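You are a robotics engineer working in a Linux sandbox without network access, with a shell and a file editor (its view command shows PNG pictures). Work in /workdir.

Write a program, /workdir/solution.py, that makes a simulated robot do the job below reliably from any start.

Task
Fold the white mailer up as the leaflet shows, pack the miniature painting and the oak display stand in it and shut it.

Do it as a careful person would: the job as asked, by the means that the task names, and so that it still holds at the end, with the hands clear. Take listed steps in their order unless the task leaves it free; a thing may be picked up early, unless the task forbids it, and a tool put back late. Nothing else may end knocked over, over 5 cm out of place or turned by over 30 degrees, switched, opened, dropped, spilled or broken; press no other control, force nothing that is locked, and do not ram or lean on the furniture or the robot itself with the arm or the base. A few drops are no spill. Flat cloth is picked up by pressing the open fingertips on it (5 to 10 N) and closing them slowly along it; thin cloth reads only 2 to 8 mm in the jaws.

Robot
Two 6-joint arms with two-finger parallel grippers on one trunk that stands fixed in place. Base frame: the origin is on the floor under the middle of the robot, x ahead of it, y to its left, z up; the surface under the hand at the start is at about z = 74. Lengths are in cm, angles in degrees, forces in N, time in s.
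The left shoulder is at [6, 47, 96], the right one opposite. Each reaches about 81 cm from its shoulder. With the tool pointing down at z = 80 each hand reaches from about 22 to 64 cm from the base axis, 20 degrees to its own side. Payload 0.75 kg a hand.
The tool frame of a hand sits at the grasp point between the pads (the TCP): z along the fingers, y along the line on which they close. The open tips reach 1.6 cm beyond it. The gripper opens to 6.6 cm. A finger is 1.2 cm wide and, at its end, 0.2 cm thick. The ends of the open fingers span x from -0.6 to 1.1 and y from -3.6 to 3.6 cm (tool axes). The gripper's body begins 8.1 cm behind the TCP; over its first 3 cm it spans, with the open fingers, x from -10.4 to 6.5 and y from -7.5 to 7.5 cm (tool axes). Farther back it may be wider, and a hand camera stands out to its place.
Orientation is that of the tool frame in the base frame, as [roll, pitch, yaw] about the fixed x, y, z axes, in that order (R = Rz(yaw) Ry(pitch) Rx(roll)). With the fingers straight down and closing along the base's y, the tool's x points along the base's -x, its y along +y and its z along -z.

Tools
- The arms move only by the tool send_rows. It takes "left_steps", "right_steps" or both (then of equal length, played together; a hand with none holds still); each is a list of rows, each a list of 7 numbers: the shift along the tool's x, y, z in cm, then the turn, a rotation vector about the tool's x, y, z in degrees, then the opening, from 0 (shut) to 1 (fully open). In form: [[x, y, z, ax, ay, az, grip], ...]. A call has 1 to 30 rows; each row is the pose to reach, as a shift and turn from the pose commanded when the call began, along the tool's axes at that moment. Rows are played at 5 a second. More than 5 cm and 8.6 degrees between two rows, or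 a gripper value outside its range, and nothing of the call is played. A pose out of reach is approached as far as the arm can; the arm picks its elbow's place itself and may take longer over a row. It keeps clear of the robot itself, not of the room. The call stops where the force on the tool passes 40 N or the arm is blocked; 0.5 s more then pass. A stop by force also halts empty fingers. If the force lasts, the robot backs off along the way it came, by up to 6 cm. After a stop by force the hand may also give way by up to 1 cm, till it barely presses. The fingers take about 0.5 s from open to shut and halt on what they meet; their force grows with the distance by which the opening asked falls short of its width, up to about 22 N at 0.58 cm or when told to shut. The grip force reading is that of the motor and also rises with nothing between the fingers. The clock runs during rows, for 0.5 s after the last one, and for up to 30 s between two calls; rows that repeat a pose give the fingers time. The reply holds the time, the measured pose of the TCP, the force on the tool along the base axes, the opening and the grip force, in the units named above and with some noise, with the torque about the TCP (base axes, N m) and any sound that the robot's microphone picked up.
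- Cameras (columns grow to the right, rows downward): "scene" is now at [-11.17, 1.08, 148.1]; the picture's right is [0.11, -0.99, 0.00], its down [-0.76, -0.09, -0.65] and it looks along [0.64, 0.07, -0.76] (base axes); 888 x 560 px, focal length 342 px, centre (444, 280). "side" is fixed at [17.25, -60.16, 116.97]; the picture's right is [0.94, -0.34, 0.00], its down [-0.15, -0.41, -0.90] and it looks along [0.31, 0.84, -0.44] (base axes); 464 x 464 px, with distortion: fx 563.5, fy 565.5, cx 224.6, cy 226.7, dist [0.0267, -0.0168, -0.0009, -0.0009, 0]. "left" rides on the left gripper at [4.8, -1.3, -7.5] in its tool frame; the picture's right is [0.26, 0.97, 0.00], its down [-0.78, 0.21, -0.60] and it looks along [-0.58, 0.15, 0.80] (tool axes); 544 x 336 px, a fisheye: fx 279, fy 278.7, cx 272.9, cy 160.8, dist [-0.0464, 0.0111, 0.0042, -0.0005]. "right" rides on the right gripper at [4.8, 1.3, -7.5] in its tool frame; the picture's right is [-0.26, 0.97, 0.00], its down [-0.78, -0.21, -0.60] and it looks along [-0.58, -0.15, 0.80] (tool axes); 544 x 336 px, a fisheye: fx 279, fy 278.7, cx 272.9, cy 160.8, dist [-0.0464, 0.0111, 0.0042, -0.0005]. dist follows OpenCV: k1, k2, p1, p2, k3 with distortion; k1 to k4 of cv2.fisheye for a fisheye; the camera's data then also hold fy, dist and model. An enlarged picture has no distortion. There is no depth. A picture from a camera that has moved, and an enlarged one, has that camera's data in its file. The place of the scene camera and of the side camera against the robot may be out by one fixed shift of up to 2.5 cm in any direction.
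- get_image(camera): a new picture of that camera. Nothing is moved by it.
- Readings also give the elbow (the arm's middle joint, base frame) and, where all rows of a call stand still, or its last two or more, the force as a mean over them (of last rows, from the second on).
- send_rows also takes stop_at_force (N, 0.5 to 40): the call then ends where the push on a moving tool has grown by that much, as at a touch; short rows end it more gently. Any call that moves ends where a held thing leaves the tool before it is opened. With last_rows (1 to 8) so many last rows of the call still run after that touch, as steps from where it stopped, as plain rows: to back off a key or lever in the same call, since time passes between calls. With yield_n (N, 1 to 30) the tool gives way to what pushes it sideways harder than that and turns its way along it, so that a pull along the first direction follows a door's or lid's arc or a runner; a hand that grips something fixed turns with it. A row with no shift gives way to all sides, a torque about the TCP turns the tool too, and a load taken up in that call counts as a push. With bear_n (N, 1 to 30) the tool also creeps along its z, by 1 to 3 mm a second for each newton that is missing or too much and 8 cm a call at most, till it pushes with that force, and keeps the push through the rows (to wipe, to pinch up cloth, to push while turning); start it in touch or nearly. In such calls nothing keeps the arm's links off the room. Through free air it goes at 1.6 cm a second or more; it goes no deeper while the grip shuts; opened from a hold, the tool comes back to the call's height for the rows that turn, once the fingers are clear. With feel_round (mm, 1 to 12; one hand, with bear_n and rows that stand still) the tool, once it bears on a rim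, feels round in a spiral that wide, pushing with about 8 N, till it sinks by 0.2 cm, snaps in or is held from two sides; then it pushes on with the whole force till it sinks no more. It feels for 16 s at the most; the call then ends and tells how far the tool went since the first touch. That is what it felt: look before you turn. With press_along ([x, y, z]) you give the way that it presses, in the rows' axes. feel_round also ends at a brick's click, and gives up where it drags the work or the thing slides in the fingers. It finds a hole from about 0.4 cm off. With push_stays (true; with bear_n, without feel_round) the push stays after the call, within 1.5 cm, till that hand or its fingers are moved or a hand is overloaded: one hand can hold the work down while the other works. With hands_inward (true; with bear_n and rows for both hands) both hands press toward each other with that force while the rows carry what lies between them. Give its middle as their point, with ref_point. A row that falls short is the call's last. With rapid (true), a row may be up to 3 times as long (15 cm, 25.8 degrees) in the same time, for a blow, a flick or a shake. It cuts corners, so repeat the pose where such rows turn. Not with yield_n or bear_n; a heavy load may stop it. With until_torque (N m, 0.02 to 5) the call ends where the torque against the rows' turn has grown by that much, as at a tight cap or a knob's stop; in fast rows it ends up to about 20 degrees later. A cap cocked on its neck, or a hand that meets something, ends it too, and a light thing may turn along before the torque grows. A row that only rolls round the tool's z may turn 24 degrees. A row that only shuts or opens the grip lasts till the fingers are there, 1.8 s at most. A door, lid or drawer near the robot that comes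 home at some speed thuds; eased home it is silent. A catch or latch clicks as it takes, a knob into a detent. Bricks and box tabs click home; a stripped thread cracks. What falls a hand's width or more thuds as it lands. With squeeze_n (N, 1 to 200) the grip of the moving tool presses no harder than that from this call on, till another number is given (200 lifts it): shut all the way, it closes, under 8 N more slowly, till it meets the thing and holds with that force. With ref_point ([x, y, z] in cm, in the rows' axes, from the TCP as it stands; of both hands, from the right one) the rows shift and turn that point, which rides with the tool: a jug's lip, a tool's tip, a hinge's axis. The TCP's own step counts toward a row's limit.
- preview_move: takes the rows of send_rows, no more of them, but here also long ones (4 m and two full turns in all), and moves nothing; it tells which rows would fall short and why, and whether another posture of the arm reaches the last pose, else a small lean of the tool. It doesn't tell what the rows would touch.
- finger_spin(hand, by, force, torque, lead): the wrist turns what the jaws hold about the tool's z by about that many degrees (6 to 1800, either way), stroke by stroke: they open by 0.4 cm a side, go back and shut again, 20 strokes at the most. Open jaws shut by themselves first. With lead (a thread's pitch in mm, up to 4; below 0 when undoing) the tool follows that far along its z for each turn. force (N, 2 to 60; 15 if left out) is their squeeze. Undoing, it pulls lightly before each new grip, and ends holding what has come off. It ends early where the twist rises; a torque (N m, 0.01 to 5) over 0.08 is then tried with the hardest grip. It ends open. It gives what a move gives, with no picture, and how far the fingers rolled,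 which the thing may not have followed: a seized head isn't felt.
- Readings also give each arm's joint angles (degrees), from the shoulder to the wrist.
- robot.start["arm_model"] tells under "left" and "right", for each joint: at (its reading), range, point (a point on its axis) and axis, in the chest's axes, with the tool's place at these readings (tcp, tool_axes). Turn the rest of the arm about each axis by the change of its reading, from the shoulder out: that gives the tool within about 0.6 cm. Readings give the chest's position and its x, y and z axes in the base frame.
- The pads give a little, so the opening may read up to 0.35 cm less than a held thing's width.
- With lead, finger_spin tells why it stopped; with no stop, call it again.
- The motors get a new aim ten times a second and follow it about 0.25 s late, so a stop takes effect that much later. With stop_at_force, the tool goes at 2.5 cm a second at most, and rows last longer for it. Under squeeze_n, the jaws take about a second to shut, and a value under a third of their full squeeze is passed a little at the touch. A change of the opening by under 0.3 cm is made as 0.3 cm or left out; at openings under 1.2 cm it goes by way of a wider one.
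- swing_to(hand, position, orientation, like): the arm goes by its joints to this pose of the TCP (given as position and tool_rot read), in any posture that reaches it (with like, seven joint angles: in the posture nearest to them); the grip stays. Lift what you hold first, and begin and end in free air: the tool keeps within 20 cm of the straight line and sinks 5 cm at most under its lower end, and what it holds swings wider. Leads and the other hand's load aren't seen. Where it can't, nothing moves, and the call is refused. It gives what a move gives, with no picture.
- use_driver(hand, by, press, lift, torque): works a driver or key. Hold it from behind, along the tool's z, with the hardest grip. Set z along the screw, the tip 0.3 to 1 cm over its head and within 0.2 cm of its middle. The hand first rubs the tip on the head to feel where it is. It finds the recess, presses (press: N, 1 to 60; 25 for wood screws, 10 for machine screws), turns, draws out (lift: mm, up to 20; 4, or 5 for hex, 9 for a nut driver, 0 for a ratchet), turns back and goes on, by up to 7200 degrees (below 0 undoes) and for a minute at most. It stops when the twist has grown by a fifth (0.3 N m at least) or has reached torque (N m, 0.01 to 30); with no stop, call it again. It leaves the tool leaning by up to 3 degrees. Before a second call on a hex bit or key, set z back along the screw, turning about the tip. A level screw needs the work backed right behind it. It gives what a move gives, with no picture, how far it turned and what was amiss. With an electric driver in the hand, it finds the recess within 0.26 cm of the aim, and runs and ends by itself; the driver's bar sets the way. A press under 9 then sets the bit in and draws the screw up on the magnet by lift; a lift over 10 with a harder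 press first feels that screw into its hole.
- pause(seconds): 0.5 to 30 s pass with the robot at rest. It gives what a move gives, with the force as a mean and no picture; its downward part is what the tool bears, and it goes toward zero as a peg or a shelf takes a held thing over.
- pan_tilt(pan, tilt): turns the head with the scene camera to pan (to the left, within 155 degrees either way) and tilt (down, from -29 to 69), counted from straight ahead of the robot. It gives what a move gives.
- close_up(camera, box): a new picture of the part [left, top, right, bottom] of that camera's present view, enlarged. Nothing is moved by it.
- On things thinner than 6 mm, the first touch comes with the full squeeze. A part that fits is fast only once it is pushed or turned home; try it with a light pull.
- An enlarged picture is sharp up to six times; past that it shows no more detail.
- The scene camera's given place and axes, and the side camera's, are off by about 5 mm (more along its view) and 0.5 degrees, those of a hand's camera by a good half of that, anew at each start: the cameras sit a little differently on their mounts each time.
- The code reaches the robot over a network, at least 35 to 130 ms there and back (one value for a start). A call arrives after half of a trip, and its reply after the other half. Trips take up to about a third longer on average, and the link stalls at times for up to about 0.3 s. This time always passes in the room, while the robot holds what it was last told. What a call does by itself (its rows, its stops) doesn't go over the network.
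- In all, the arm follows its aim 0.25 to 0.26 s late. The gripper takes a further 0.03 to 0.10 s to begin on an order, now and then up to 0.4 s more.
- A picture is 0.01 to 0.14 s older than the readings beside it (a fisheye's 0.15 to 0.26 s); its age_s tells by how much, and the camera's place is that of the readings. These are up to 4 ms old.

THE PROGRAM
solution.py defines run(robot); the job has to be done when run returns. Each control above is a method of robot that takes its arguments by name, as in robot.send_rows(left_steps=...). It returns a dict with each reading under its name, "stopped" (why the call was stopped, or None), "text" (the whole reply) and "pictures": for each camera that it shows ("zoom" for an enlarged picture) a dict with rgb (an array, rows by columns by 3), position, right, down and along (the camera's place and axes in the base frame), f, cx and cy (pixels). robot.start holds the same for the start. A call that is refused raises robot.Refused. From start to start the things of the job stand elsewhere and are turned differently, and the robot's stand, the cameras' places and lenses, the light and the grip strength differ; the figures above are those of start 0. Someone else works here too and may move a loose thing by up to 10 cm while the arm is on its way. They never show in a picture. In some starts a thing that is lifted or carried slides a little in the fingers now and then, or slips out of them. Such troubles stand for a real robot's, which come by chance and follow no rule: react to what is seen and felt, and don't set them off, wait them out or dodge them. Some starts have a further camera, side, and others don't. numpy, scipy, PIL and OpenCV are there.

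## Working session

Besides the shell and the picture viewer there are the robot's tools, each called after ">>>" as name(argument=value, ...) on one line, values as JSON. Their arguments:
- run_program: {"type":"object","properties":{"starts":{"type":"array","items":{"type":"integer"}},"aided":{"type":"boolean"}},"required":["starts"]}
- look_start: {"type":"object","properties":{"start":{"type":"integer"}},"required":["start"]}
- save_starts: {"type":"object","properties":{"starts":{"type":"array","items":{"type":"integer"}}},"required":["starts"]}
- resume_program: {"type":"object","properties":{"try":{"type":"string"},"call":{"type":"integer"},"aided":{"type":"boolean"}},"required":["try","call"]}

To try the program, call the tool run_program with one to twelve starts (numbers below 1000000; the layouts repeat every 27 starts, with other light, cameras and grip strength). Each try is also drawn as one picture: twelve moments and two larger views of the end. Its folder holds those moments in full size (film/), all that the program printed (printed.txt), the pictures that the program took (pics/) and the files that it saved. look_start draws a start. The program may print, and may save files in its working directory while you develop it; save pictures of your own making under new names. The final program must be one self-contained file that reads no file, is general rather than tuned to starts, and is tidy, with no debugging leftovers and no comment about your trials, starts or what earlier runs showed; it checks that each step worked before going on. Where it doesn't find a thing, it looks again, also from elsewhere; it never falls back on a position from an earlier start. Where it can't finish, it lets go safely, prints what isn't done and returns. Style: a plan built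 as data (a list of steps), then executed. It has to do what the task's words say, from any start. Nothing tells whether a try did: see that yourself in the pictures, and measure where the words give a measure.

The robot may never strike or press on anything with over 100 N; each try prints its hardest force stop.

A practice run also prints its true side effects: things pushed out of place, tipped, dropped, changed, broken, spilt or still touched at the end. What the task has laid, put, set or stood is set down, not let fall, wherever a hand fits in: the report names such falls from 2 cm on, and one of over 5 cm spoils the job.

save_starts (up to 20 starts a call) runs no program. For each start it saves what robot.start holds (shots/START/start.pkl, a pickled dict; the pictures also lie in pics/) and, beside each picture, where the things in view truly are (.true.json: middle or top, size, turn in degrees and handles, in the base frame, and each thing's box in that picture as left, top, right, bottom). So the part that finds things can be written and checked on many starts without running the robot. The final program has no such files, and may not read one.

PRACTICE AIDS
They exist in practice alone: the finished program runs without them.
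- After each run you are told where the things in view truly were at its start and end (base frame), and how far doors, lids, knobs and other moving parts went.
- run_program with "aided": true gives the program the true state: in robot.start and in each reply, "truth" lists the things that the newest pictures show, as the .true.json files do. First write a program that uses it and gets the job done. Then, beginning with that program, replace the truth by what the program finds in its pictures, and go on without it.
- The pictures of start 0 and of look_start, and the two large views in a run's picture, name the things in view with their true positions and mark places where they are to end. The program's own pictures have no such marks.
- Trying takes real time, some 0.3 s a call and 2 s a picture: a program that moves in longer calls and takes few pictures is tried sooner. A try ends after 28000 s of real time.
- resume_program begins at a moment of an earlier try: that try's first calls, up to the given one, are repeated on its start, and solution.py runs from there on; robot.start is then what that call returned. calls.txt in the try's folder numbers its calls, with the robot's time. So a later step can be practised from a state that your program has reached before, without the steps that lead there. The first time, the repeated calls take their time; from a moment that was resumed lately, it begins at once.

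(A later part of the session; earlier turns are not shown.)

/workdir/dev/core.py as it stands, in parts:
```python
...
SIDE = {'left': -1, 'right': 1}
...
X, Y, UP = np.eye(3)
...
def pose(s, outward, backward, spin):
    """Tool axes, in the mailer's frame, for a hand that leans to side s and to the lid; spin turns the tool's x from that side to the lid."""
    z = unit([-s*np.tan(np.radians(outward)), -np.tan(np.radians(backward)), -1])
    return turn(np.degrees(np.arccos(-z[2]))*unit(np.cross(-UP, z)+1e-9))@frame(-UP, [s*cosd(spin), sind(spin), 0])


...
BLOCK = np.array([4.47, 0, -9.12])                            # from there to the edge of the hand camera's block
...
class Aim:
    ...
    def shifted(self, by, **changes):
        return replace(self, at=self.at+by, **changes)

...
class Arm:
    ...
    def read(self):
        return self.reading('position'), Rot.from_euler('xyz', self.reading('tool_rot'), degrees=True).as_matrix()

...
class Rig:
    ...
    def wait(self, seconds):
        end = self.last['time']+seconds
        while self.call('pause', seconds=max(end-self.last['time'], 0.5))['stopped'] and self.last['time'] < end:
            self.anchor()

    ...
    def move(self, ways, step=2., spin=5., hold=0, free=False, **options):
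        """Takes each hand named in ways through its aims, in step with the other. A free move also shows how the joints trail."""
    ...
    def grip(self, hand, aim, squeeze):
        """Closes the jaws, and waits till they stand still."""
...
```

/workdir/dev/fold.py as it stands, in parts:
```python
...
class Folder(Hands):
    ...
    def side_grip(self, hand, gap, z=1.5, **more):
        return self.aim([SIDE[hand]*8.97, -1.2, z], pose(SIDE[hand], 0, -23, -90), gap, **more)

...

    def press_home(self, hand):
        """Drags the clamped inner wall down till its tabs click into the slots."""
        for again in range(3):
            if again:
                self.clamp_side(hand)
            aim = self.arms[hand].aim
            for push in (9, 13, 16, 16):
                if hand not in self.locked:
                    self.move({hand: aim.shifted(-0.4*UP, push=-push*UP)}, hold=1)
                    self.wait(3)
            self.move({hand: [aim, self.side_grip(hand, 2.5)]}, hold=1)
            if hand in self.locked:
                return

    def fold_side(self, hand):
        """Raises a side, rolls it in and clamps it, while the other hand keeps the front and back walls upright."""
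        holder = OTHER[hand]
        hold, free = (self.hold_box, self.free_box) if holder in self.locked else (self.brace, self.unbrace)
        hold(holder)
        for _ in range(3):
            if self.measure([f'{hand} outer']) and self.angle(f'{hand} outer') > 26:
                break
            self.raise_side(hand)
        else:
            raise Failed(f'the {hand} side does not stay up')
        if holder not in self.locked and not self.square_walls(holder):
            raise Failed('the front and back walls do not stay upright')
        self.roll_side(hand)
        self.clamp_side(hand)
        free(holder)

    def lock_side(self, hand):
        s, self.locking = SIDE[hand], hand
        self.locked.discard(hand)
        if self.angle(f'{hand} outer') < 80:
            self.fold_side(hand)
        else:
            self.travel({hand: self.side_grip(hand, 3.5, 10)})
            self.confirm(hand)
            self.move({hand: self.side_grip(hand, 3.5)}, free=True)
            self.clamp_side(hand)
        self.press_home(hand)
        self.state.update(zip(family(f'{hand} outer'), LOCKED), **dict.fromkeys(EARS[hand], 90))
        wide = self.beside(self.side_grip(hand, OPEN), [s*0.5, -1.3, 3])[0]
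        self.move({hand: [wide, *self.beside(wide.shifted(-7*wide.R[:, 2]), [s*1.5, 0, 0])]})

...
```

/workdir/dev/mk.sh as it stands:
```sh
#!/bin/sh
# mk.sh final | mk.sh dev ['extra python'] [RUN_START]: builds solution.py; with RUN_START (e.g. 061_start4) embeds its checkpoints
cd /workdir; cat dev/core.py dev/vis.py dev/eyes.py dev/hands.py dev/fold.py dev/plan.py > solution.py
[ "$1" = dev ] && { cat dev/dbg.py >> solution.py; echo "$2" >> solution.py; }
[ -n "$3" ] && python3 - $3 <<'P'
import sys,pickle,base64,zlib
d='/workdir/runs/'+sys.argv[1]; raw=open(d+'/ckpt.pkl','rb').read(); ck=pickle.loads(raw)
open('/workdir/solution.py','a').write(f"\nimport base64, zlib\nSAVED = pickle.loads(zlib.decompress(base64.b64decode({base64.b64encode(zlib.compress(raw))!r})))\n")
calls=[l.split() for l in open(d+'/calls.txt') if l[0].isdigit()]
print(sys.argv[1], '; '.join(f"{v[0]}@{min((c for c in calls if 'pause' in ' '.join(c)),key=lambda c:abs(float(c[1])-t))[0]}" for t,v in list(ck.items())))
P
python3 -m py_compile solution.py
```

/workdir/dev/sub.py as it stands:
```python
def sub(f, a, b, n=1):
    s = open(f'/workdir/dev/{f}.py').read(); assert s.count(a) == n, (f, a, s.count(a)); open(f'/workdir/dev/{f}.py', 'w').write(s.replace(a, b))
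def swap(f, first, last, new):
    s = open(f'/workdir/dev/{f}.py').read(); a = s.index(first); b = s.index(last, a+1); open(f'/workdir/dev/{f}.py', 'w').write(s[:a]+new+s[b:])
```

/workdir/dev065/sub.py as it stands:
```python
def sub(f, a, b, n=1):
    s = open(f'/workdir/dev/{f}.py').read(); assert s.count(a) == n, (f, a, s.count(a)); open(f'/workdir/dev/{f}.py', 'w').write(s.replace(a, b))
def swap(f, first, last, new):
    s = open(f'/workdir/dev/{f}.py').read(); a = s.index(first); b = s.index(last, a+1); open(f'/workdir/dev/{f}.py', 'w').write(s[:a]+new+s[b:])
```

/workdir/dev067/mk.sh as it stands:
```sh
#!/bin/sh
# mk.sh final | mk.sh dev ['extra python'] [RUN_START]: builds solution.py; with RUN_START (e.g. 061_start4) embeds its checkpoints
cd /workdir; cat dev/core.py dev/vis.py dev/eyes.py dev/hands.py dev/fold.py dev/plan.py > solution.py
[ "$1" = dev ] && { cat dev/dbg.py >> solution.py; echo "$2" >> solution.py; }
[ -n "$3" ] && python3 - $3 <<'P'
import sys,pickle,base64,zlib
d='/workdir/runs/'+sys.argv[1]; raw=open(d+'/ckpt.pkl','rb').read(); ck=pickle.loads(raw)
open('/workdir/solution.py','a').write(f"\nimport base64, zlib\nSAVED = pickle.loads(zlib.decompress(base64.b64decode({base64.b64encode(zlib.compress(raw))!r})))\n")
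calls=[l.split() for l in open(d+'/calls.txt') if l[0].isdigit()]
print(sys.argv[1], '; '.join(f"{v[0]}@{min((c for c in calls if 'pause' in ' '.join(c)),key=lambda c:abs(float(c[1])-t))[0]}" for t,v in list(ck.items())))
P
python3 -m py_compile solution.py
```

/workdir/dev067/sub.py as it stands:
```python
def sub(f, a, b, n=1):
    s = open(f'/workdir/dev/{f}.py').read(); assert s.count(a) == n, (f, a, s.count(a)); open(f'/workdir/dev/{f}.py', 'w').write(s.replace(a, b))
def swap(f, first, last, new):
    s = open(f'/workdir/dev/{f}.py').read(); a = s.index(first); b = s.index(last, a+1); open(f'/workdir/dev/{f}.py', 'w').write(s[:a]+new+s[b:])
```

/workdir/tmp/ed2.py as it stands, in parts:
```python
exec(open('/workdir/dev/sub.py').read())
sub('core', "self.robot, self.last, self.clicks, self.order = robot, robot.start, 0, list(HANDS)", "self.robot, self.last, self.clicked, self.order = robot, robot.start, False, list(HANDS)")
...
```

```bash
cd /workdir && grep -v -e aside -e 'land:' -e 'rise:' -e 'hold:' -e touched runs/069_start241/log.txt | cut -c1-200 | head -64; echo; echo GOOD; awk '/^== 14/{c=1} /^== 15/{c=0} c' runs/068_start59/log.txt | grep -A18 'raise_side:17' | cut -c1-200;  echo GOODRIGHT; awk '/^== 16/{c=1} /^== 17/{c=0} c' runs/068_start59/log.txt | grep -A18 'raise_side:17' | cut -c1-200
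```

```text
resumed 743.0 886.1
  look#1 scene ok 292 0.81 err 0.20,0.04,0.01,-0.02,-0.00,-0.39 at 37.00,4.65,-85.44 off -0.0,0.2,0.6 f=83/nan b=82/nan lid=-0/nan Lout=54/52 Ltop=36/39 Lin=72/69 RfE=87/87 RbE=81/nan
== 14 fold and lock the left side t=891
  look#2 left ok 47 0.87 err 0.06,0.06,0.03,-0.02,-0.17,0.35 at 36.96,4.60,-85.73 off -0.0,0.2,0.3
905 brace:10 r 9.32,2.22,2.91 m-0.0,-0.2,-0.1 gap3.59 g0 F12,-7,8 
906 brace:11 r 9.22,3.99,2.85 m0.1,0.0,-0.0 gap3.59 g0 F15,-11,8 f=92 LfE=88
908 grip:2 r 8.90,3.97,2.77 m0.1,0.0,0.0 gap1.81 g0 F7,-6,5 
911 brace:13 r 8.73,3.76,2.48 m0.3,0.2,0.0 gap0.27 g8 F4,-8,6 b=84 LbE=80 RbE=88
912 grip:2 r 8.74,3.76,2.48 m0.3,0.2,0.0 gap0.21 g20 F-12,3,-5 
  look#3 scene ok 214 0.80 err 0.17,0.70,0.00,-0.01,0.00,-0.49 at 37.20,4.61,-86.88 off 0.0,0.2,0.1 f=92/91 b=84/84 lid=0/-0 Lout=46/43 Ltop=34/39 Lin=70/67
922 square_walls:14 r 8.89,4.03,2.52 m0.0,-0.3,-0.3 gap0.21 g21 F6,-7,8 box 37.2,4.6,-87 tilt1
  look#4 scene ok 219 0.80 err 0.00,-0.04,0.00,-0.01,-0.00,0.08 at 37.45,4.86,-87.28 off 0.2,0.3,-0.3 f=92/91 b=85/84 lid=-1/-0 Lout=43/43 Ltop=48/39 Lin=58/67
925 square_walls:14 r 9.03,3.66,2.25 m0.1,-0.2,-0.3 gap0.21 g21 F9,-9,10 b=88 f=91 LbE=84
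  look#5 scene ok 249 0.87 err -0.06,0.01,0.01,-0.01,0.00,0.08 at 37.43,4.87,-87.27 off 0.1,0.2,-0.3 f=90/91 b=90/88 lid=-2/-0 Lout=43/43 Ltop=49/39 Lin=57/67
928 unbrace:2 r 9.05,3.65,2.08 m0.1,-0.2,-0.2 gap3.0 g0 F-2,1,0 box 37.6,4.7,-87 b=80 f=87 LbE=82 LfE=84 RbE=82
930 unbrace:3 r 9.23,0.98,9.67 m-0.1,-0.1,0.2 gap3.0 g0 F1,2,-8 f=83
  look#6 left ok 48 0.79 err -0.20,-0.06,-0.04,-0.02,0.04,-0.82 at 37.57,4.92,-86.66 off -0.0,0.2,0.3
941 brace:10 r 9.40,2.14,2.84 m-0.1,-0.2,-0.1 gap3.59 g0 F12,-7,6 
942 brace:11 r 9.23,3.65,2.82 m0.1,-0.1,-0.0 gap3.59 g0 F14,-9,7 f=86
944 grip:2 r 8.94,3.54,2.74 m0.0,-0.0,0.0 gap1.81 g0 F13,-7,6 
946 brace:13 r 8.95,3.38,2.41 m0.0,0.1,0.1 gap0.27 g8 F2,-6,-1 box 37.7,4.6,-86 b=84 f=84 RbE=92
948 grip:2 r 9.02,3.44,2.43 m-0.0,0.0,0.1 gap0.21 g20 F-6,2,-2 
  look#7 scene ok 225 0.82 err 0.11,0.02,0.00,-0.01,0.00,0.86 at 37.71,4.85,-86.08 off 0.0,0.2,-0.1 f=85/85 b=85/84 lid=-1/-0 Lout=43/43 Ltop=48/38 Lin=57/66
958 unbrace:2 r 9.01,3.29,2.54 m-0.1,-0.1,-0.0 gap3.0 g0 F3,-2,1 b=80 RbE=82
960 unbrace:3 r 8.95,0.65,10.20 m-0.0,-0.0,0.3 gap3.0 g0 F2,0,-10 
  look#8 left ok 50 0.70 err -0.17,0.06,-0.04,-0.07,-0.08,0.12 at 37.82,4.79,-86.21 off 0.0,0.2,-0.2
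971 brace:10 r 9.19,2.03,2.71 m0.1,-0.1,0.1 gap3.7 g0 F13,-7,8 
973 brace:11 r 9.19,3.93,2.82 m0.1,-0.0,-0.0 gap3.7 g0 F13,-10,7 f=90
974 grip:2 r 8.89,3.92,2.85 m0.1,-0.0,-0.1 gap1.62 g0 F8,-5,5 
978 brace:13 r 8.93,3.80,2.63 m0.1,0.0,-0.1 gap0.23 g10 F-1,-3,0 b=82 RbE=92
979 grip:2 r 8.94,3.81,2.62 m0.1,0.0,-0.1 gap0.21 g18 F14,-11,14 
  look#9 scene ok 216 0.79 err -0.01,-0.00,0.00,-0.01,0.00,0.06 at 37.91,4.85,-85.38 off 0.0,0.2,0.6 f=89/89 b=84/83 lid=-0/-0 Lout=43/43 Ltop=47/37 Lin=57/66
989 square_walls:14 r 9.00,3.56,2.47 m0.1,-0.1,-0.2 gap0.21 g19 F9,-8,10 b=85
  look#10 scene ok 215 0.80 err -0.05,-0.01,0.00,-0.01,0.00,0.09 at 37.93,4.86,-85.38 off 0.0,0.3,0.6 f=88/88 b=86/85 lid=-0/-0 Lout=43/43 Ltop=48/37 Lin=57/66
992 square_walls:8 r 8.98,3.60,2.51 m0.0,-0.1,-0.0 gap0.21 g18 F-2,3,-1 box 38.0,4.6,-85
  look#11 scene ok 218 0.82 err 0.00,-0.00,0.01,-0.01,-0.00,-0.02 at 38.01,4.88,-85.18 off 0.0,0.3,-0.2 f=88/88 b=86/85 lid=-0/-0 Lout=43/43 Ltop=48/37 Lin=57/66
  look#12 scene ok 221 0.82 err -0.01,-0.01,0.00,-0.01,0.00,0.01 at 38.07,4.90,-85.12 off 0.1,0.2,-0.1 f=88/88 b=86/85 lid=-0/-0 Lout=43/43 Ltop=48/37 Lin=57/66
995 square_walls:8 r 9.03,3.47,2.56 m-0.0,-0.0,-0.1 gap0.21 g19 F-0,0,-2 
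999 roll_side:9 l -14.84,-1.29,6.00 o3.41 m-0.0,0.1,0.1 gap3.3 g0 F-5,-7,7 
1002 roll_side:11 l -6.54,-1.70,5.95 o4.61 m-0.3,0.5,0.3 gap4.05 g1 F-11,-8,2 LbE=87 LfE=88 Lin=74 Lout=76 Ltop=42
  ! send_rows ['stopped in row 3 (left hand): the held thing left the tool; the commanded pose is now the measured one']
1006 roll_side:11 l -6.24,-1.53,4.60 o3.81 m-0.3,0.3,0.3 gap3.49 g0 F-6,-4,4 Lin=92 Lout=84
1007 roll_side:11 l -6.54,-1.34,2.92 o2.53 m0.1,0.1,0.4 gap3.19 g0 F-8,-4,4 box 38.0,4.6,-85 tilt1 f=88 LbE=89 Lin=98 Lout=88 Ltop=54
1008 roll_side:11 l -6.29,-1.33,1.48 o1.38 m0.1,0.1,0.2 gap3.19 g1 F-10,-5,4 Lin=101 Ltop=56
1010 grip:2 l -9.12,-1.17,1.33 m0.1,-0.0,0.2 gap0.84 g23 F12,6,-3 box 38.0,4.9,-86 tilt1 LfE=90 Lin=117 Lout=90 Ltop=63 RbE=90
1012 unbrace:2 r 9.01,3.43,2.53 m0.0,-0.0,-0.0 gap3.0 g0 F1,-1,-2 box 38.1,5.0,-85 RbE=82
1014 unbrace:3 r 9.00,0.85,10.18 m0.0,-0.0,0.3 gap3.0 g0 F1,-0,-9 
1015 press_home:8 l -9.01,-1.06,1.25 m0.0,-0.1,-0.2 gap0.84 g22 F-14,-7,22 box 38.1,4.8,-86
  wait 
1019 press_home:8 l -8.93,-1.02,1.23 m-0.0,-0.2,-0.1 gap0.84 g23 F3,2,22 
  wait 
1024 press_home:8 l -8.94,-1.03,1.21 m-0.0,-0.2,-0.1 gap0.84 g23 F3,5,24 Lin=115 Ltop=65
  wait Lin=114 Ltop=66
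1028 press_home:8 l -8.95,-1.04,1.19 m-0.0,-0.2,-0.1 gap0.84 g23 F-4,1,20 
  wait 
1034 press_home:10 l -9.12,-1.16,1.17 m0.2,-0.0,0.3 gap2.48 g0 F7,4,-3 box 37.8,5.5,-87 f=85 Lin=105 Ltop=58
1035 grip:2 l -9.09,-1.41,1.23 m0.1,0.2,0.3 gap0.82 g24 F6,3,-5 box 37.9,4.8,-86 Lin=116 Ltop=64
1037 press_home:8 l -8.89,-1.21,1.12 m-0.1,0.0,-0.0 gap0.82 g24 F-9,-8,22 box 38.1,4.7,-85
  wait 
1042 press_home:8 l -8.88,-1.17,1.12 m-0.1,-0.0,-0.0 gap0.82 g24 F5,1,7 box 38.1,4.6,-86
  wait 
1046 press_home:8 l -8.93,-1.18,1.10 m-0.0,-0.0,0.0 gap0.82 g24 F-5,-4,17 
  wait 
1051 press_home:8 l -8.91,-1.18,1.09 m-0.1,-0.0,0.0 gap0.82 g24 F9,2,15 

GOOD
781 raise_side:17 l -21.27,-2.76,9.35 o14.16 m-0.2,0.1,0.1 gap6.59 g0 F6,10,-7 box 37.2,3.3,-85 Lin=25 Ltop=1
783 aside:3 l -26.93,-0.39,19.03 m-0.3,0.2,-0.0 gap6.59 g0 F-2,-0,-8 LbE=83
  look#55 scene ok 224 0.81 err 0.10,0.00,0.01,-0.00,-0.00,-0.21 at 37.32,3.50,-84.73 off 0.1,0.1,0.3 f=87/88 b=88/87 lid=-0/0 Lout=45/85 Ltop=3/1 Lin=24/25
788 roll_side:9 l -17.11,-1.34,6.39 o4.04 m0.0,0.1,-0.1 gap2.99 g0 F-5,-9,6 LfE=84 Lout=44
793 roll_side:11 l -6.60,-1.61,6.27 o4.88 m-0.3,0.4,0.2 gap4.18 g0 F-9,-6,6 box 37.0,3.2,-83 LbE=90 LfE=90 Lin=50 Lout=90 Ltop=51 RfE=93
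794 roll_side:11 l -6.37,-1.60,4.54 o3.73 m-0.2,0.4,0.3 gap3.53 g1 F-10,-6,6 Lin=57 Lout=85 Ltop=75
795 roll_side:11 l -6.55,-1.52,2.87 o2.48 m0.1,0.3,0.4 gap3.24 g0 F-10,-5,5 Lin=59 Lout=89 Ltop=92
796 roll_side:11 l -6.25,-1.45,1.55 o1.43 m0.0,0.3,0.1 gap3.24 g1 F-11,-4,4 Lin=57 Ltop=98
798 grip:2 l -9.00,-1.26,1.57 m0.0,0.1,-0.1 gap1.44 g18 F10,5,0 box 37.1,3.6,-85 Lin=101 Ltop=72 RfE=90
801 unbrace:2 r 9.03,3.11,2.13 m0.0,0.1,0.1 gap3.02 g0 F0,-0,-1 b=88 Lin=108 RbE=82
803 unbrace:3 r 9.02,0.74,9.97 m0.0,-0.1,0.3 gap3.02 g0 F3,0,-9 
804 press_home:8 l -8.92,-1.06,1.43 m-0.1,-0.1,-0.3 gap0.83 g21 F-15,-7,24 box 37.2,3.3,-85 Lin=105 Lout=90 Ltop=75
  wait Lin=101 Ltop=79
  ! send_rows ['heard: click, click']
809 press_home:8 l -8.85,-1.03,1.33 m-0.1,-0.2,-0.2 gap0.83 g21 F-9,-4,25 
  wait 
814 press_home:10 l -9.01,-1.27,1.30 m0.0,0.1,0.2 gap2.56 g0 F5,3,-3 
815 lock_side:17 l -11.03,-5.45,10.58 m0.1,0.2,0.4 gap6.59 g0 F13,6,-4 
818 aside:3 l -27.17,1.02,18.92 m-0.3,0.2,0.1 gap6.59 g0 F5,9,-3 | r 30.05,-4.02,19.08 m0.2,-0.1,-0.1 gap6.59 g0 F-6,14,-2 
GOODRIGHT
871 raise_side:17 r 21.36,-2.50,9.59 o14.42 m0.1,-0.1,-0.2 gap6.59 g0 F-8,9,-8 Rin=25 Rout=46 Rtop=1
873 aside:3 r 31.14,-1.72,19.33 m0.2,-0.1,-0.3 gap6.59 g0 F1,0,-9 RbE=84
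  look#61 scene ok 217 0.76 err -0.00,0.00,0.00,-0.00,0.00,0.01 at 38.23,4.38,-89.36 off 0.2,0.1,-0.4 f=87/88 b=90/88 lid=-1/0 Rout=45/46 Rtop=3/1 Rin=25/25
877 roll_side:9 r 16.98,-1.17,6.14 o3.79 m0.0,-0.0,0.2 gap2.99 g0 F6,-8,8 
882 roll_side:11 r 6.56,-1.53,6.31 o4.91 m0.3,0.3,0.2 gap4.18 g0 F13,-7,6 RbE=90 Rin=48 Rout=90 Rtop=53
883 roll_side:11 r 6.25,-1.56,4.48 o3.66 m0.3,0.4,0.4 gap3.6 g1 F12,-6,6 Rin=56 Rout=86 Rtop=76
884 roll_side:11 r 6.53,-1.34,2.85 o2.43 m-0.1,0.1,0.5 gap3.31 g0 F12,-7,5 Rin=57 Rout=89 Rtop=94
886 roll_side:11 r 6.21,-1.19,1.56 o1.45 m0.0,-0.0,0.1 gap3.31 g1 F13,-7,5 Rtop=98
887 grip:2 r 8.88,-1.17,1.61 m0.1,-0.0,-0.1 gap1.44 g10 F-15,6,-6 box 37.9,4.1,-89 Rin=101 Rtop=72
891 free_box:1 l -9.12,-2.43,3.40 m0.2,0.0,0.2 gap3.46 g0 F9,6,-3 Rin=107
892 free_box:2 l -9.16,-2.37,9.67 m0.2,-0.0,0.3 gap3.46 g0 F-1,-1,-9 
893 press_home:8 r 8.78,-0.81,1.56 m0.2,-0.4,-0.5 gap0.83 g21 F17,-9,24 box 38.2,4.5,-89 Rtop=74
  wait Rin=102 Rtop=78
  ! send_rows ['heard: click, click']
898 press_home:8 r 8.74,-0.79,1.40 m0.2,-0.4,-0.3 gap0.86 g21 F-5,3,22 Rin=100 Rtop=81
  wait 
903 press_home:10 r 9.02,-1.01,1.31 m-0.0,-0.2,0.2 gap2.56 g1 F-2,2,-3 box 38.0,4.4,-89
904 lock_side:17 r 11.12,-5.09,10.84 m-0.2,-0.1,0.1 gap6.55 g0 F-15,8,-5 box 37.8,4.5,-89
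909 aside:3 l -26.48,-1.77,19.15 m-0.2,-0.2,-0.2 gap6.55 g0 F4,12,-1 | r 31.40,-2.53,19.11 m-0.0,-0.1,-0.1 gap6.55 g0 F-7,13,-1 
```

```bash
cd /workdir && python3 - <<'E'
exec(open('dev/sub.py').read())
swap('fold','    def press_home(self, hand):','    def fold_side','''    def press_home(self, hand):
        """Drags the clamped inner wall down till its tabs click into the slots."""
        aim = self.arms[hand].aim
        for push in (9, 13, 16, 16):
            if hand not in self.locked:
                self.move({hand: aim.shifted(-0.4*UP, push=-push*UP)}, hold=1)
                self.wait(3)
        self.move({hand: [aim, self.side_grip(hand, 2.5)]}, hold=1)

    def press_top(self, hand):
        """Presses on the top of a stiff side with the hand's camera block, while the fingers guide its tabs."""
        s, R = SIDE[hand], pose(SIDE[hand], 0, -38, -90)

        def at(z, gap=0.9, push=0.):
            return self.aim([s*8.97, -4.8, z]-R@BLOCK, R, gap, push=push, bite=float(gap < 1))
        self.move({hand: at(7.3, 2.5)}, step=1.)
        self.move({hand: at(6.4, 2., 10)}, step=0.4)
        for push in (14, 18, 22):
            if hand not in self.locked:
                self.move({hand: at(6.3, 1.6, push)}, hold=1)
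                self.wait(3)
                self.grip(hand, at(6.3, push=push), 6)
                self.wait(3)
        self.move({hand: [at(6.6), at(7.3, 2.5), self.side_grip(hand, 2.5)]}, step=1.)

''')
sub('fold','''        self.press_home(hand)
''','''        self.press_home(hand)
        if hand not in self.locked:
            self.press_top(hand)
''')
E
sh dev/mk.sh dev 'UNTIL=15; TRIES=1' 068_start241 >/dev/null
```

```text
(no output)
```

>>> resume_program(try="068_start241", call=467, aided=true)

```text
start 241: the program ran to its end; ended at 1045 s after 98 calls; force stops 1, the hardest at 40 N; side effects: none; picture: runs/070_start241/film.png
truly, at the start (base frame, cm): white mailer middle [37.2, 8.6, 74.1], turned -58.0 degrees; miniature painting middle [35.9, 40.5, 74.9], turned -13.0 degrees; white mailer inside top [37.5, 8.8, 74.3], turned -58.0 degrees; oak display stand middle [31.2, -18.1, 74.8], turned 98.0 degrees; white mailer front wall middle [29.9, 4.0, 74.1], turned to 0.0 degrees (shut 90.0, open 0.0); white mailer right front ear middle [36.1, -5.7, 74.1], turned to -0.0 degrees (shut 90.0, open 0.0); white mailer left back ear middle [38.2, 22.8, 74.1], turned to 0.0 degrees (shut 90.0, open 0.0); white mailer right outer wall middle [43.7, -1.9, 74.1], turned to -0.0 degrees (shut 90.0, open 0.0); white mailer left lid wing middle [46.2, 26.4, 74.1], turned to 0.0 degrees (shut 90.0, open 0.0); white mailer left inner wall middle [27.2, 24.5, 74.1], turned to 0.0 degrees (shut 90.0, open 0.0); white mailer left wall top middle [28.9, 21.8, 74.1], turned to 0.0 degrees (shut 90.0, open 0.0); white mailer left front ear middle [23.9, 13.8, 74.1], turned to -0.0 degrees (shut 90.0, open 0.0); white mailer left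 outer wall middle [30.6, 19.0, 74.1], turned to -0.0 degrees (shut 90.0, open 0.0); white mailer right wall top middle [45.4, -4.7, 74.1], turned to 0.0 degrees (shut 90.0, open 0.0); white mailer right inner wall middle [47.1, -7.4, 74.1], turned to 0.0 degrees (shut 90.0, open 0.0); white mailer back wall middle [44.5, 13.1, 74.1], turned to -0.0 degrees (shut 90.0, open 0.0)
truly, at the end (base frame, cm): white mailer middle [41.7, 4.6, 74.1], turned -90.0 degrees; miniature painting middle [42.1, 48.9, 74.9], turned -2.0 degrees; white mailer inside top [42.1, 4.6, 74.3], turned -90.0 degrees; oak display stand middle [47.8, -25.7, 74.8], turned 180.0 degrees; white mailer left wall top middle [41.6, 17.5, 79.2], turned to 39.2 degrees (shut 90.0, open 0.0); white mailer left inner wall middle [41.7, 14.7, 80.4], turned to 70.4 degrees (shut 90.0, open 0.0); white mailer left lid wing middle [49.6, 15.0, 85.4], turned to -2.3 degrees (shut 90.0, open 0.0); white mailer right inner wall middle [41.8, -14.0, 75.3], turned to 23.1 degrees (shut 90.0, open 0.0); white mailer left outer wall middle [41.6, 15.7, 76.5], turned to 52.1 degrees (shut 90.0, open 0.0); white mailer left front ear middle [38.1, 13.8, 77.3], turned to 84.3 degrees (shut 90.0, open 0.0); white mailer left back ear middle [45.4, 13.9, 77.4], turned to 81.7 degrees (shut 90.0, open 0.0); white mailer right wall top middle [41.8, -11.0, 74.2], turned to 0.1 degrees (shut 90.0, open 0.0); white mailer right lid wing middle [49.7, -5.7, 85.4], turned to 0.2 degrees (shut 90.0, open 0.0); white mailer right front ear middle [38.2, -4.6, 77.3], turned to 87.0 degrees (shut 90.0, open 0.0); white mailer right outer wall middle [41.8, -7.7, 74.2], turned to 0.2 degrees (shut 90.0, open 0.0); white mailer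 right back ear middle [45.6, -4.8, 77.4], turned to 81.2 degrees (shut 90.0, open 0.0)
truly, parts that move: white mailer front wall turns from 90 (shut) to 0 (open) degrees: 0 at the start, 0 to 92.4 on the way, 82.1 at the end; white mailer right front ear turns from 90 (shut) to 0 (open) degrees: -0 at the start, -0 to 87.4 on the way, 87 at the end; white mailer left back ear turns from 90 (shut) to 0 (open) degrees: 0 at the start, 0 to 91.9 on the way, 81.7 at the end; white mailer right outer wall turns from 90 (shut) to 0 (open) degrees: -0 at the start, -0 to 1.3 on the way, 0.2 at the end; white mailer left lid wing turns from 90 (shut) to 0 (open) degrees: 0 at the start, -2.3 to 0 on the way, -2.3 at the end; white mailer left inner wall turns from 90 (shut) to 0 (open) degrees: 0 at the start, 0 to 117.4 on the way, 70.4 at the end; white mailer left wall top turns from 90 (shut) to 0 (open) degrees: 0 at the start, 0 to 64.3 on the way, 39.2 at the end; white mailer left front ear turns from 90 (shut) to 0 (open) degrees: -0 at the start, -0 to 92 on the way, 84.3 at the end
Try 1 to fold and lock the left side: stopped in row 2 (left hand): the force on the tool passed its limit at 40 N (the readings are from after the stop); the commanded pose is now the measured one
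Not done: 14 fold and lock the left side
```

```bash
cd /workdir; awk '/roll_side:9/{c=1} c' runs/070_start241/log.txt | cut -c1-200 | head -60
```

```text
966 roll_side:9 l -14.92,-1.23,6.18 o3.69 m-0.0,0.0,0.1 gap3.17 g0 F-4,-8,7 Ltop=36
969 roll_side:11 l -6.73,-1.61,5.72 o4.42 m-0.2,0.4,0.4 gap3.91 g1 F-11,-9,5 box 38.0,4.4,-86 LbE=88 LfE=87 Lin=76 Lout=75 Ltop=44
  ! send_rows ['stopped in row 3 (left hand): the held thing left the tool; the commanded pose is now the measured one']
973 roll_side:11 l -6.67,-1.50,4.18 o3.47 m-0.2,0.3,0.4 gap3.15 g0 F-5,-2,5 box 38.0,4.5,-86 tilt1 Lin=97 Lout=86
974 roll_side:11 l -7.03,-1.32,2.60 o2.25 m0.1,0.1,0.4 gap2.77 g1 F-9,-5,5 box 38.1,4.6,-87 tilt1 LbE=89 LfE=89 Lin=102 Lout=88 Ltop=57
976 roll_side:11 l -6.61,-1.25,1.39 o1.30 m-0.0,0.1,0.0 gap3.07 g0 F-12,-5,6 
977 grip:2 l -9.04,-0.99,1.37 m0.1,-0.2,0.1 gap0.84 g20 F-2,-1,-2 box 38.3,4.7,-88 tilt1 Lin=116 Lout=90 Ltop=64 RbE=89
979 unbrace:2 r 9.04,3.34,2.42 m0.0,-0.1,-0.0 gap3.0 g0 F-4,2,-1 RbE=82
981 unbrace:3 r 9.11,0.64,10.07 m-0.1,-0.0,0.3 gap3.0 g0 F1,0,-8 box 38.5,4.7,-88 tilt1
982 press_home:5 l -8.98,-1.00,1.31 m0.0,-0.2,-0.2 gap0.84 g20 F1,1,25 box 38.5,4.7,-87 tilt1
  wait box 38.5,4.6,-87
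986 press_home:5 l -8.96,-0.99,1.32 m-0.0,-0.2,-0.2 gap0.84 g20 F-17,-8,24 box 38.5,4.6,-87 tilt1
  wait 
991 press_home:5 l -8.90,-0.95,1.30 m-0.1,-0.2,-0.2 gap0.84 g20 F4,2,34 box 38.5,4.6,-87 Ltop=63
  wait Lin=117
995 press_home:5 l -8.84,-0.97,1.29 m-0.1,-0.2,-0.2 gap0.84 g20 F4,4,28 
  wait 
1001 press_home:7 l -9.07,-1.11,1.29 m0.1,-0.1,0.2 gap2.6 g1 F-0,1,0 box 38.2,5.4,-88 b=84 Lin=105 Ltop=58
1003 press_top:6 l -8.94,4.45,2.99 m-0.0,-0.1,-0.1 gap2.33 g1 F-6,-3,5 box 42.2,5.3,-95 tilt1 f=84 Lin=106 Ltop=56
1004 press_top:7 l -8.86,4.51,2.56 m-0.1,-0.2,-0.6 gap1.85 g2 F-12,-8,26 box 42.3,5.1,-95 Lin=110 Ltop=58
1006 press_top:10 l -8.82,4.53,2.54 m-0.1,-0.2,-0.7 gap1.81 g9 F-17,-9,33 LbE=92 LfE=92
  wait 
1011 grip:2 l -8.79,4.61,2.53 m-0.2,-0.3,-0.7 gap1.78 g8 F-0,-1,32 
  wait 
1017 press_top:10 l -8.76,4.62,2.52 m-0.2,-0.3,-0.7 gap1.78 g8 F-1,-0,36 
  wait 
1022 grip:2 l -8.76,4.62,2.53 m-0.2,-0.3,-0.7 gap1.78 g8 F-1,1,34 box 42.3,4.9,-95
  wait 
  ! send_rows ['stopped in row 2 (left hand): the force on the tool passed its limit at 40 N (the readings are from after the stop); the commanded pose is now the measured one']
1029 press_top:10 l -8.79,4.56,2.54 m0.0,0.0,0.0 gap1.57 g1 F-1,-3,-1 LbE=90 LfE=90 Lin=113
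# Try 1 to fold and lock the left side: stopped in row 2 (left hand): the force on the tool passed its limit at 40 N (the readings are from after the stop); the commanded pose is now the measured one
1030 withdraw:5 l -8.76,4.61,2.58 m-0.0,-0.1,-0.0 gap3.11 g0 F-1,-0,1 box 42.4,5.3,-95 b=82 Lin=99 Lout=88 Ltop=55
1032 withdraw:11 l -9.04,0.32,8.27 m0.2,-0.1,0.3 gap6.57 g0 F11,6,-9 box 41.7,4.6,-90 LbE=82 LfE=84 Lin=70 Lout=52 Ltop=39
1033 withdraw:11 l -8.92,0.29,11.75 m0.1,-0.1,0.2 gap6.57 g0 F-1,1,-9 
1035 withdraw:11 l -21.00,0.29,15.92 m-0.0,-0.1,0.1 gap6.57 g0 F12,7,-4 b=79
1038 withdraw:5 r 8.59,0.86,11.47 m-0.0,-0.0,-0.0 gap4.49 g0 F6,-2,-1 
1040 withdraw:11 r 8.56,-4.08,16.63 m0.0,-0.1,0.2 gap4.49 g0 F-16,8,-5 
1040 withdraw:11 r 8.62,-4.23,16.63 m-0.0,0.0,0.2 gap4.49 g0 F-9,4,-6 
1042 withdraw:11 r 20.83,-4.06,20.92 m0.2,-0.1,-0.1 gap4.49 g0 F-14,6,-2 
# Not done: 14 fold and lock the left side
end x=42 y=5 yaw=-90 tilt=0 LW=-2 Ltop=39 Lin=70 Rin=23 Lout=52 LbE=82 LfE=84 RW=0 Rtop=0 tuck=0 Rout=0 RfE=87 f=82 lid=-0 b=79 RbE=81
```

```bash
cd /workdir && ls && ls dev && wc -l dev/*.py && grep -n "press_top\|def press_home\|def lock_side\|def fold_side" dev/*.py
```

```text
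__pycache__
dev
dev065
dev067
pics
runs
shots
solution.py
start0
tmp
core.py
core_ctx10.py
core_old.py
dbg.py
dbg_ctx10.py
e1.py
e10.py
e11.py
e12.py
e13.py
e2.py
e3.py
e4.py
e5.py
e6.py
e7.py
e8.py
e9.py
eyes.py
fold.py
hands.py
job.py
job_ctx10.py
job_ctx7.py
job_ctx8.py
lib0.py
mk.sh
mock.py
mock_ctx10.py
opt.py
plan.py
q.py
run.py
sheet.py
sub.py
tools.py
vis.py
vis_ctx10.py
   378 dev/core.py
   251 dev/core_ctx10.py
   134 dev/core_old.py
   120 dev/dbg.py
    71 dev/dbg_ctx10.py
    19 dev/e1.py
    12 dev/e10.py
    11 dev/e11.py
    10 dev/e12.py
    18 dev/e13.py
    34 dev/e2.py
    38 dev/e3.py
    36 dev/e4.py
    51 dev/e5.py
    21 dev/e6.py
    38 dev/e7.py
    37 dev/e8.py
    19 dev/e9.py
   149 dev/eyes.py
   428 dev/fold.py
   201 dev/hands.py
   495 dev/job.py
   495 dev/job_ctx10.py
   373 dev/job_ctx7.py
   376 dev/job_ctx8.py
   115 dev/lib0.py
    83 dev/mock.py
    90 dev/mock_ctx10.py
    68 dev/opt.py
   237 dev/plan.py
    14 dev/q.py
    25 dev/run.py
    16 dev/sheet.py
     4 dev/sub.py
    30 dev/tools.py
   373 dev/vis.py
   200 dev/vis_ctx10.py
  5070 total
dev/fold.py:281:    def press_home(self, hand):
dev/fold.py:290:    def press_top(self, hand):
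dev/fold.py:306:    def fold_side(self, hand):
dev/fold.py:323:    def lock_side(self, hand):
dev/fold.py:335:            self.press_top(hand)
dev/job.py:334:    def fold_side(self, hand):
dev/job.py:361:    def press_top(self, hand, y=1.):
dev/job_ctx10.py:334:    def fold_side(self, hand):
dev/job_ctx10.py:361:    def press_top(self, hand, y=1.):
dev/job_ctx7.py:328:    def fold_side(self, hand):
dev/job_ctx7.py:355:    def press_top(self, hand, y=1.):
dev/job_ctx8.py:331:    def fold_side(self, hand):
dev/job_ctx8.py:358:    def press_top(self, hand, y=1.):
```

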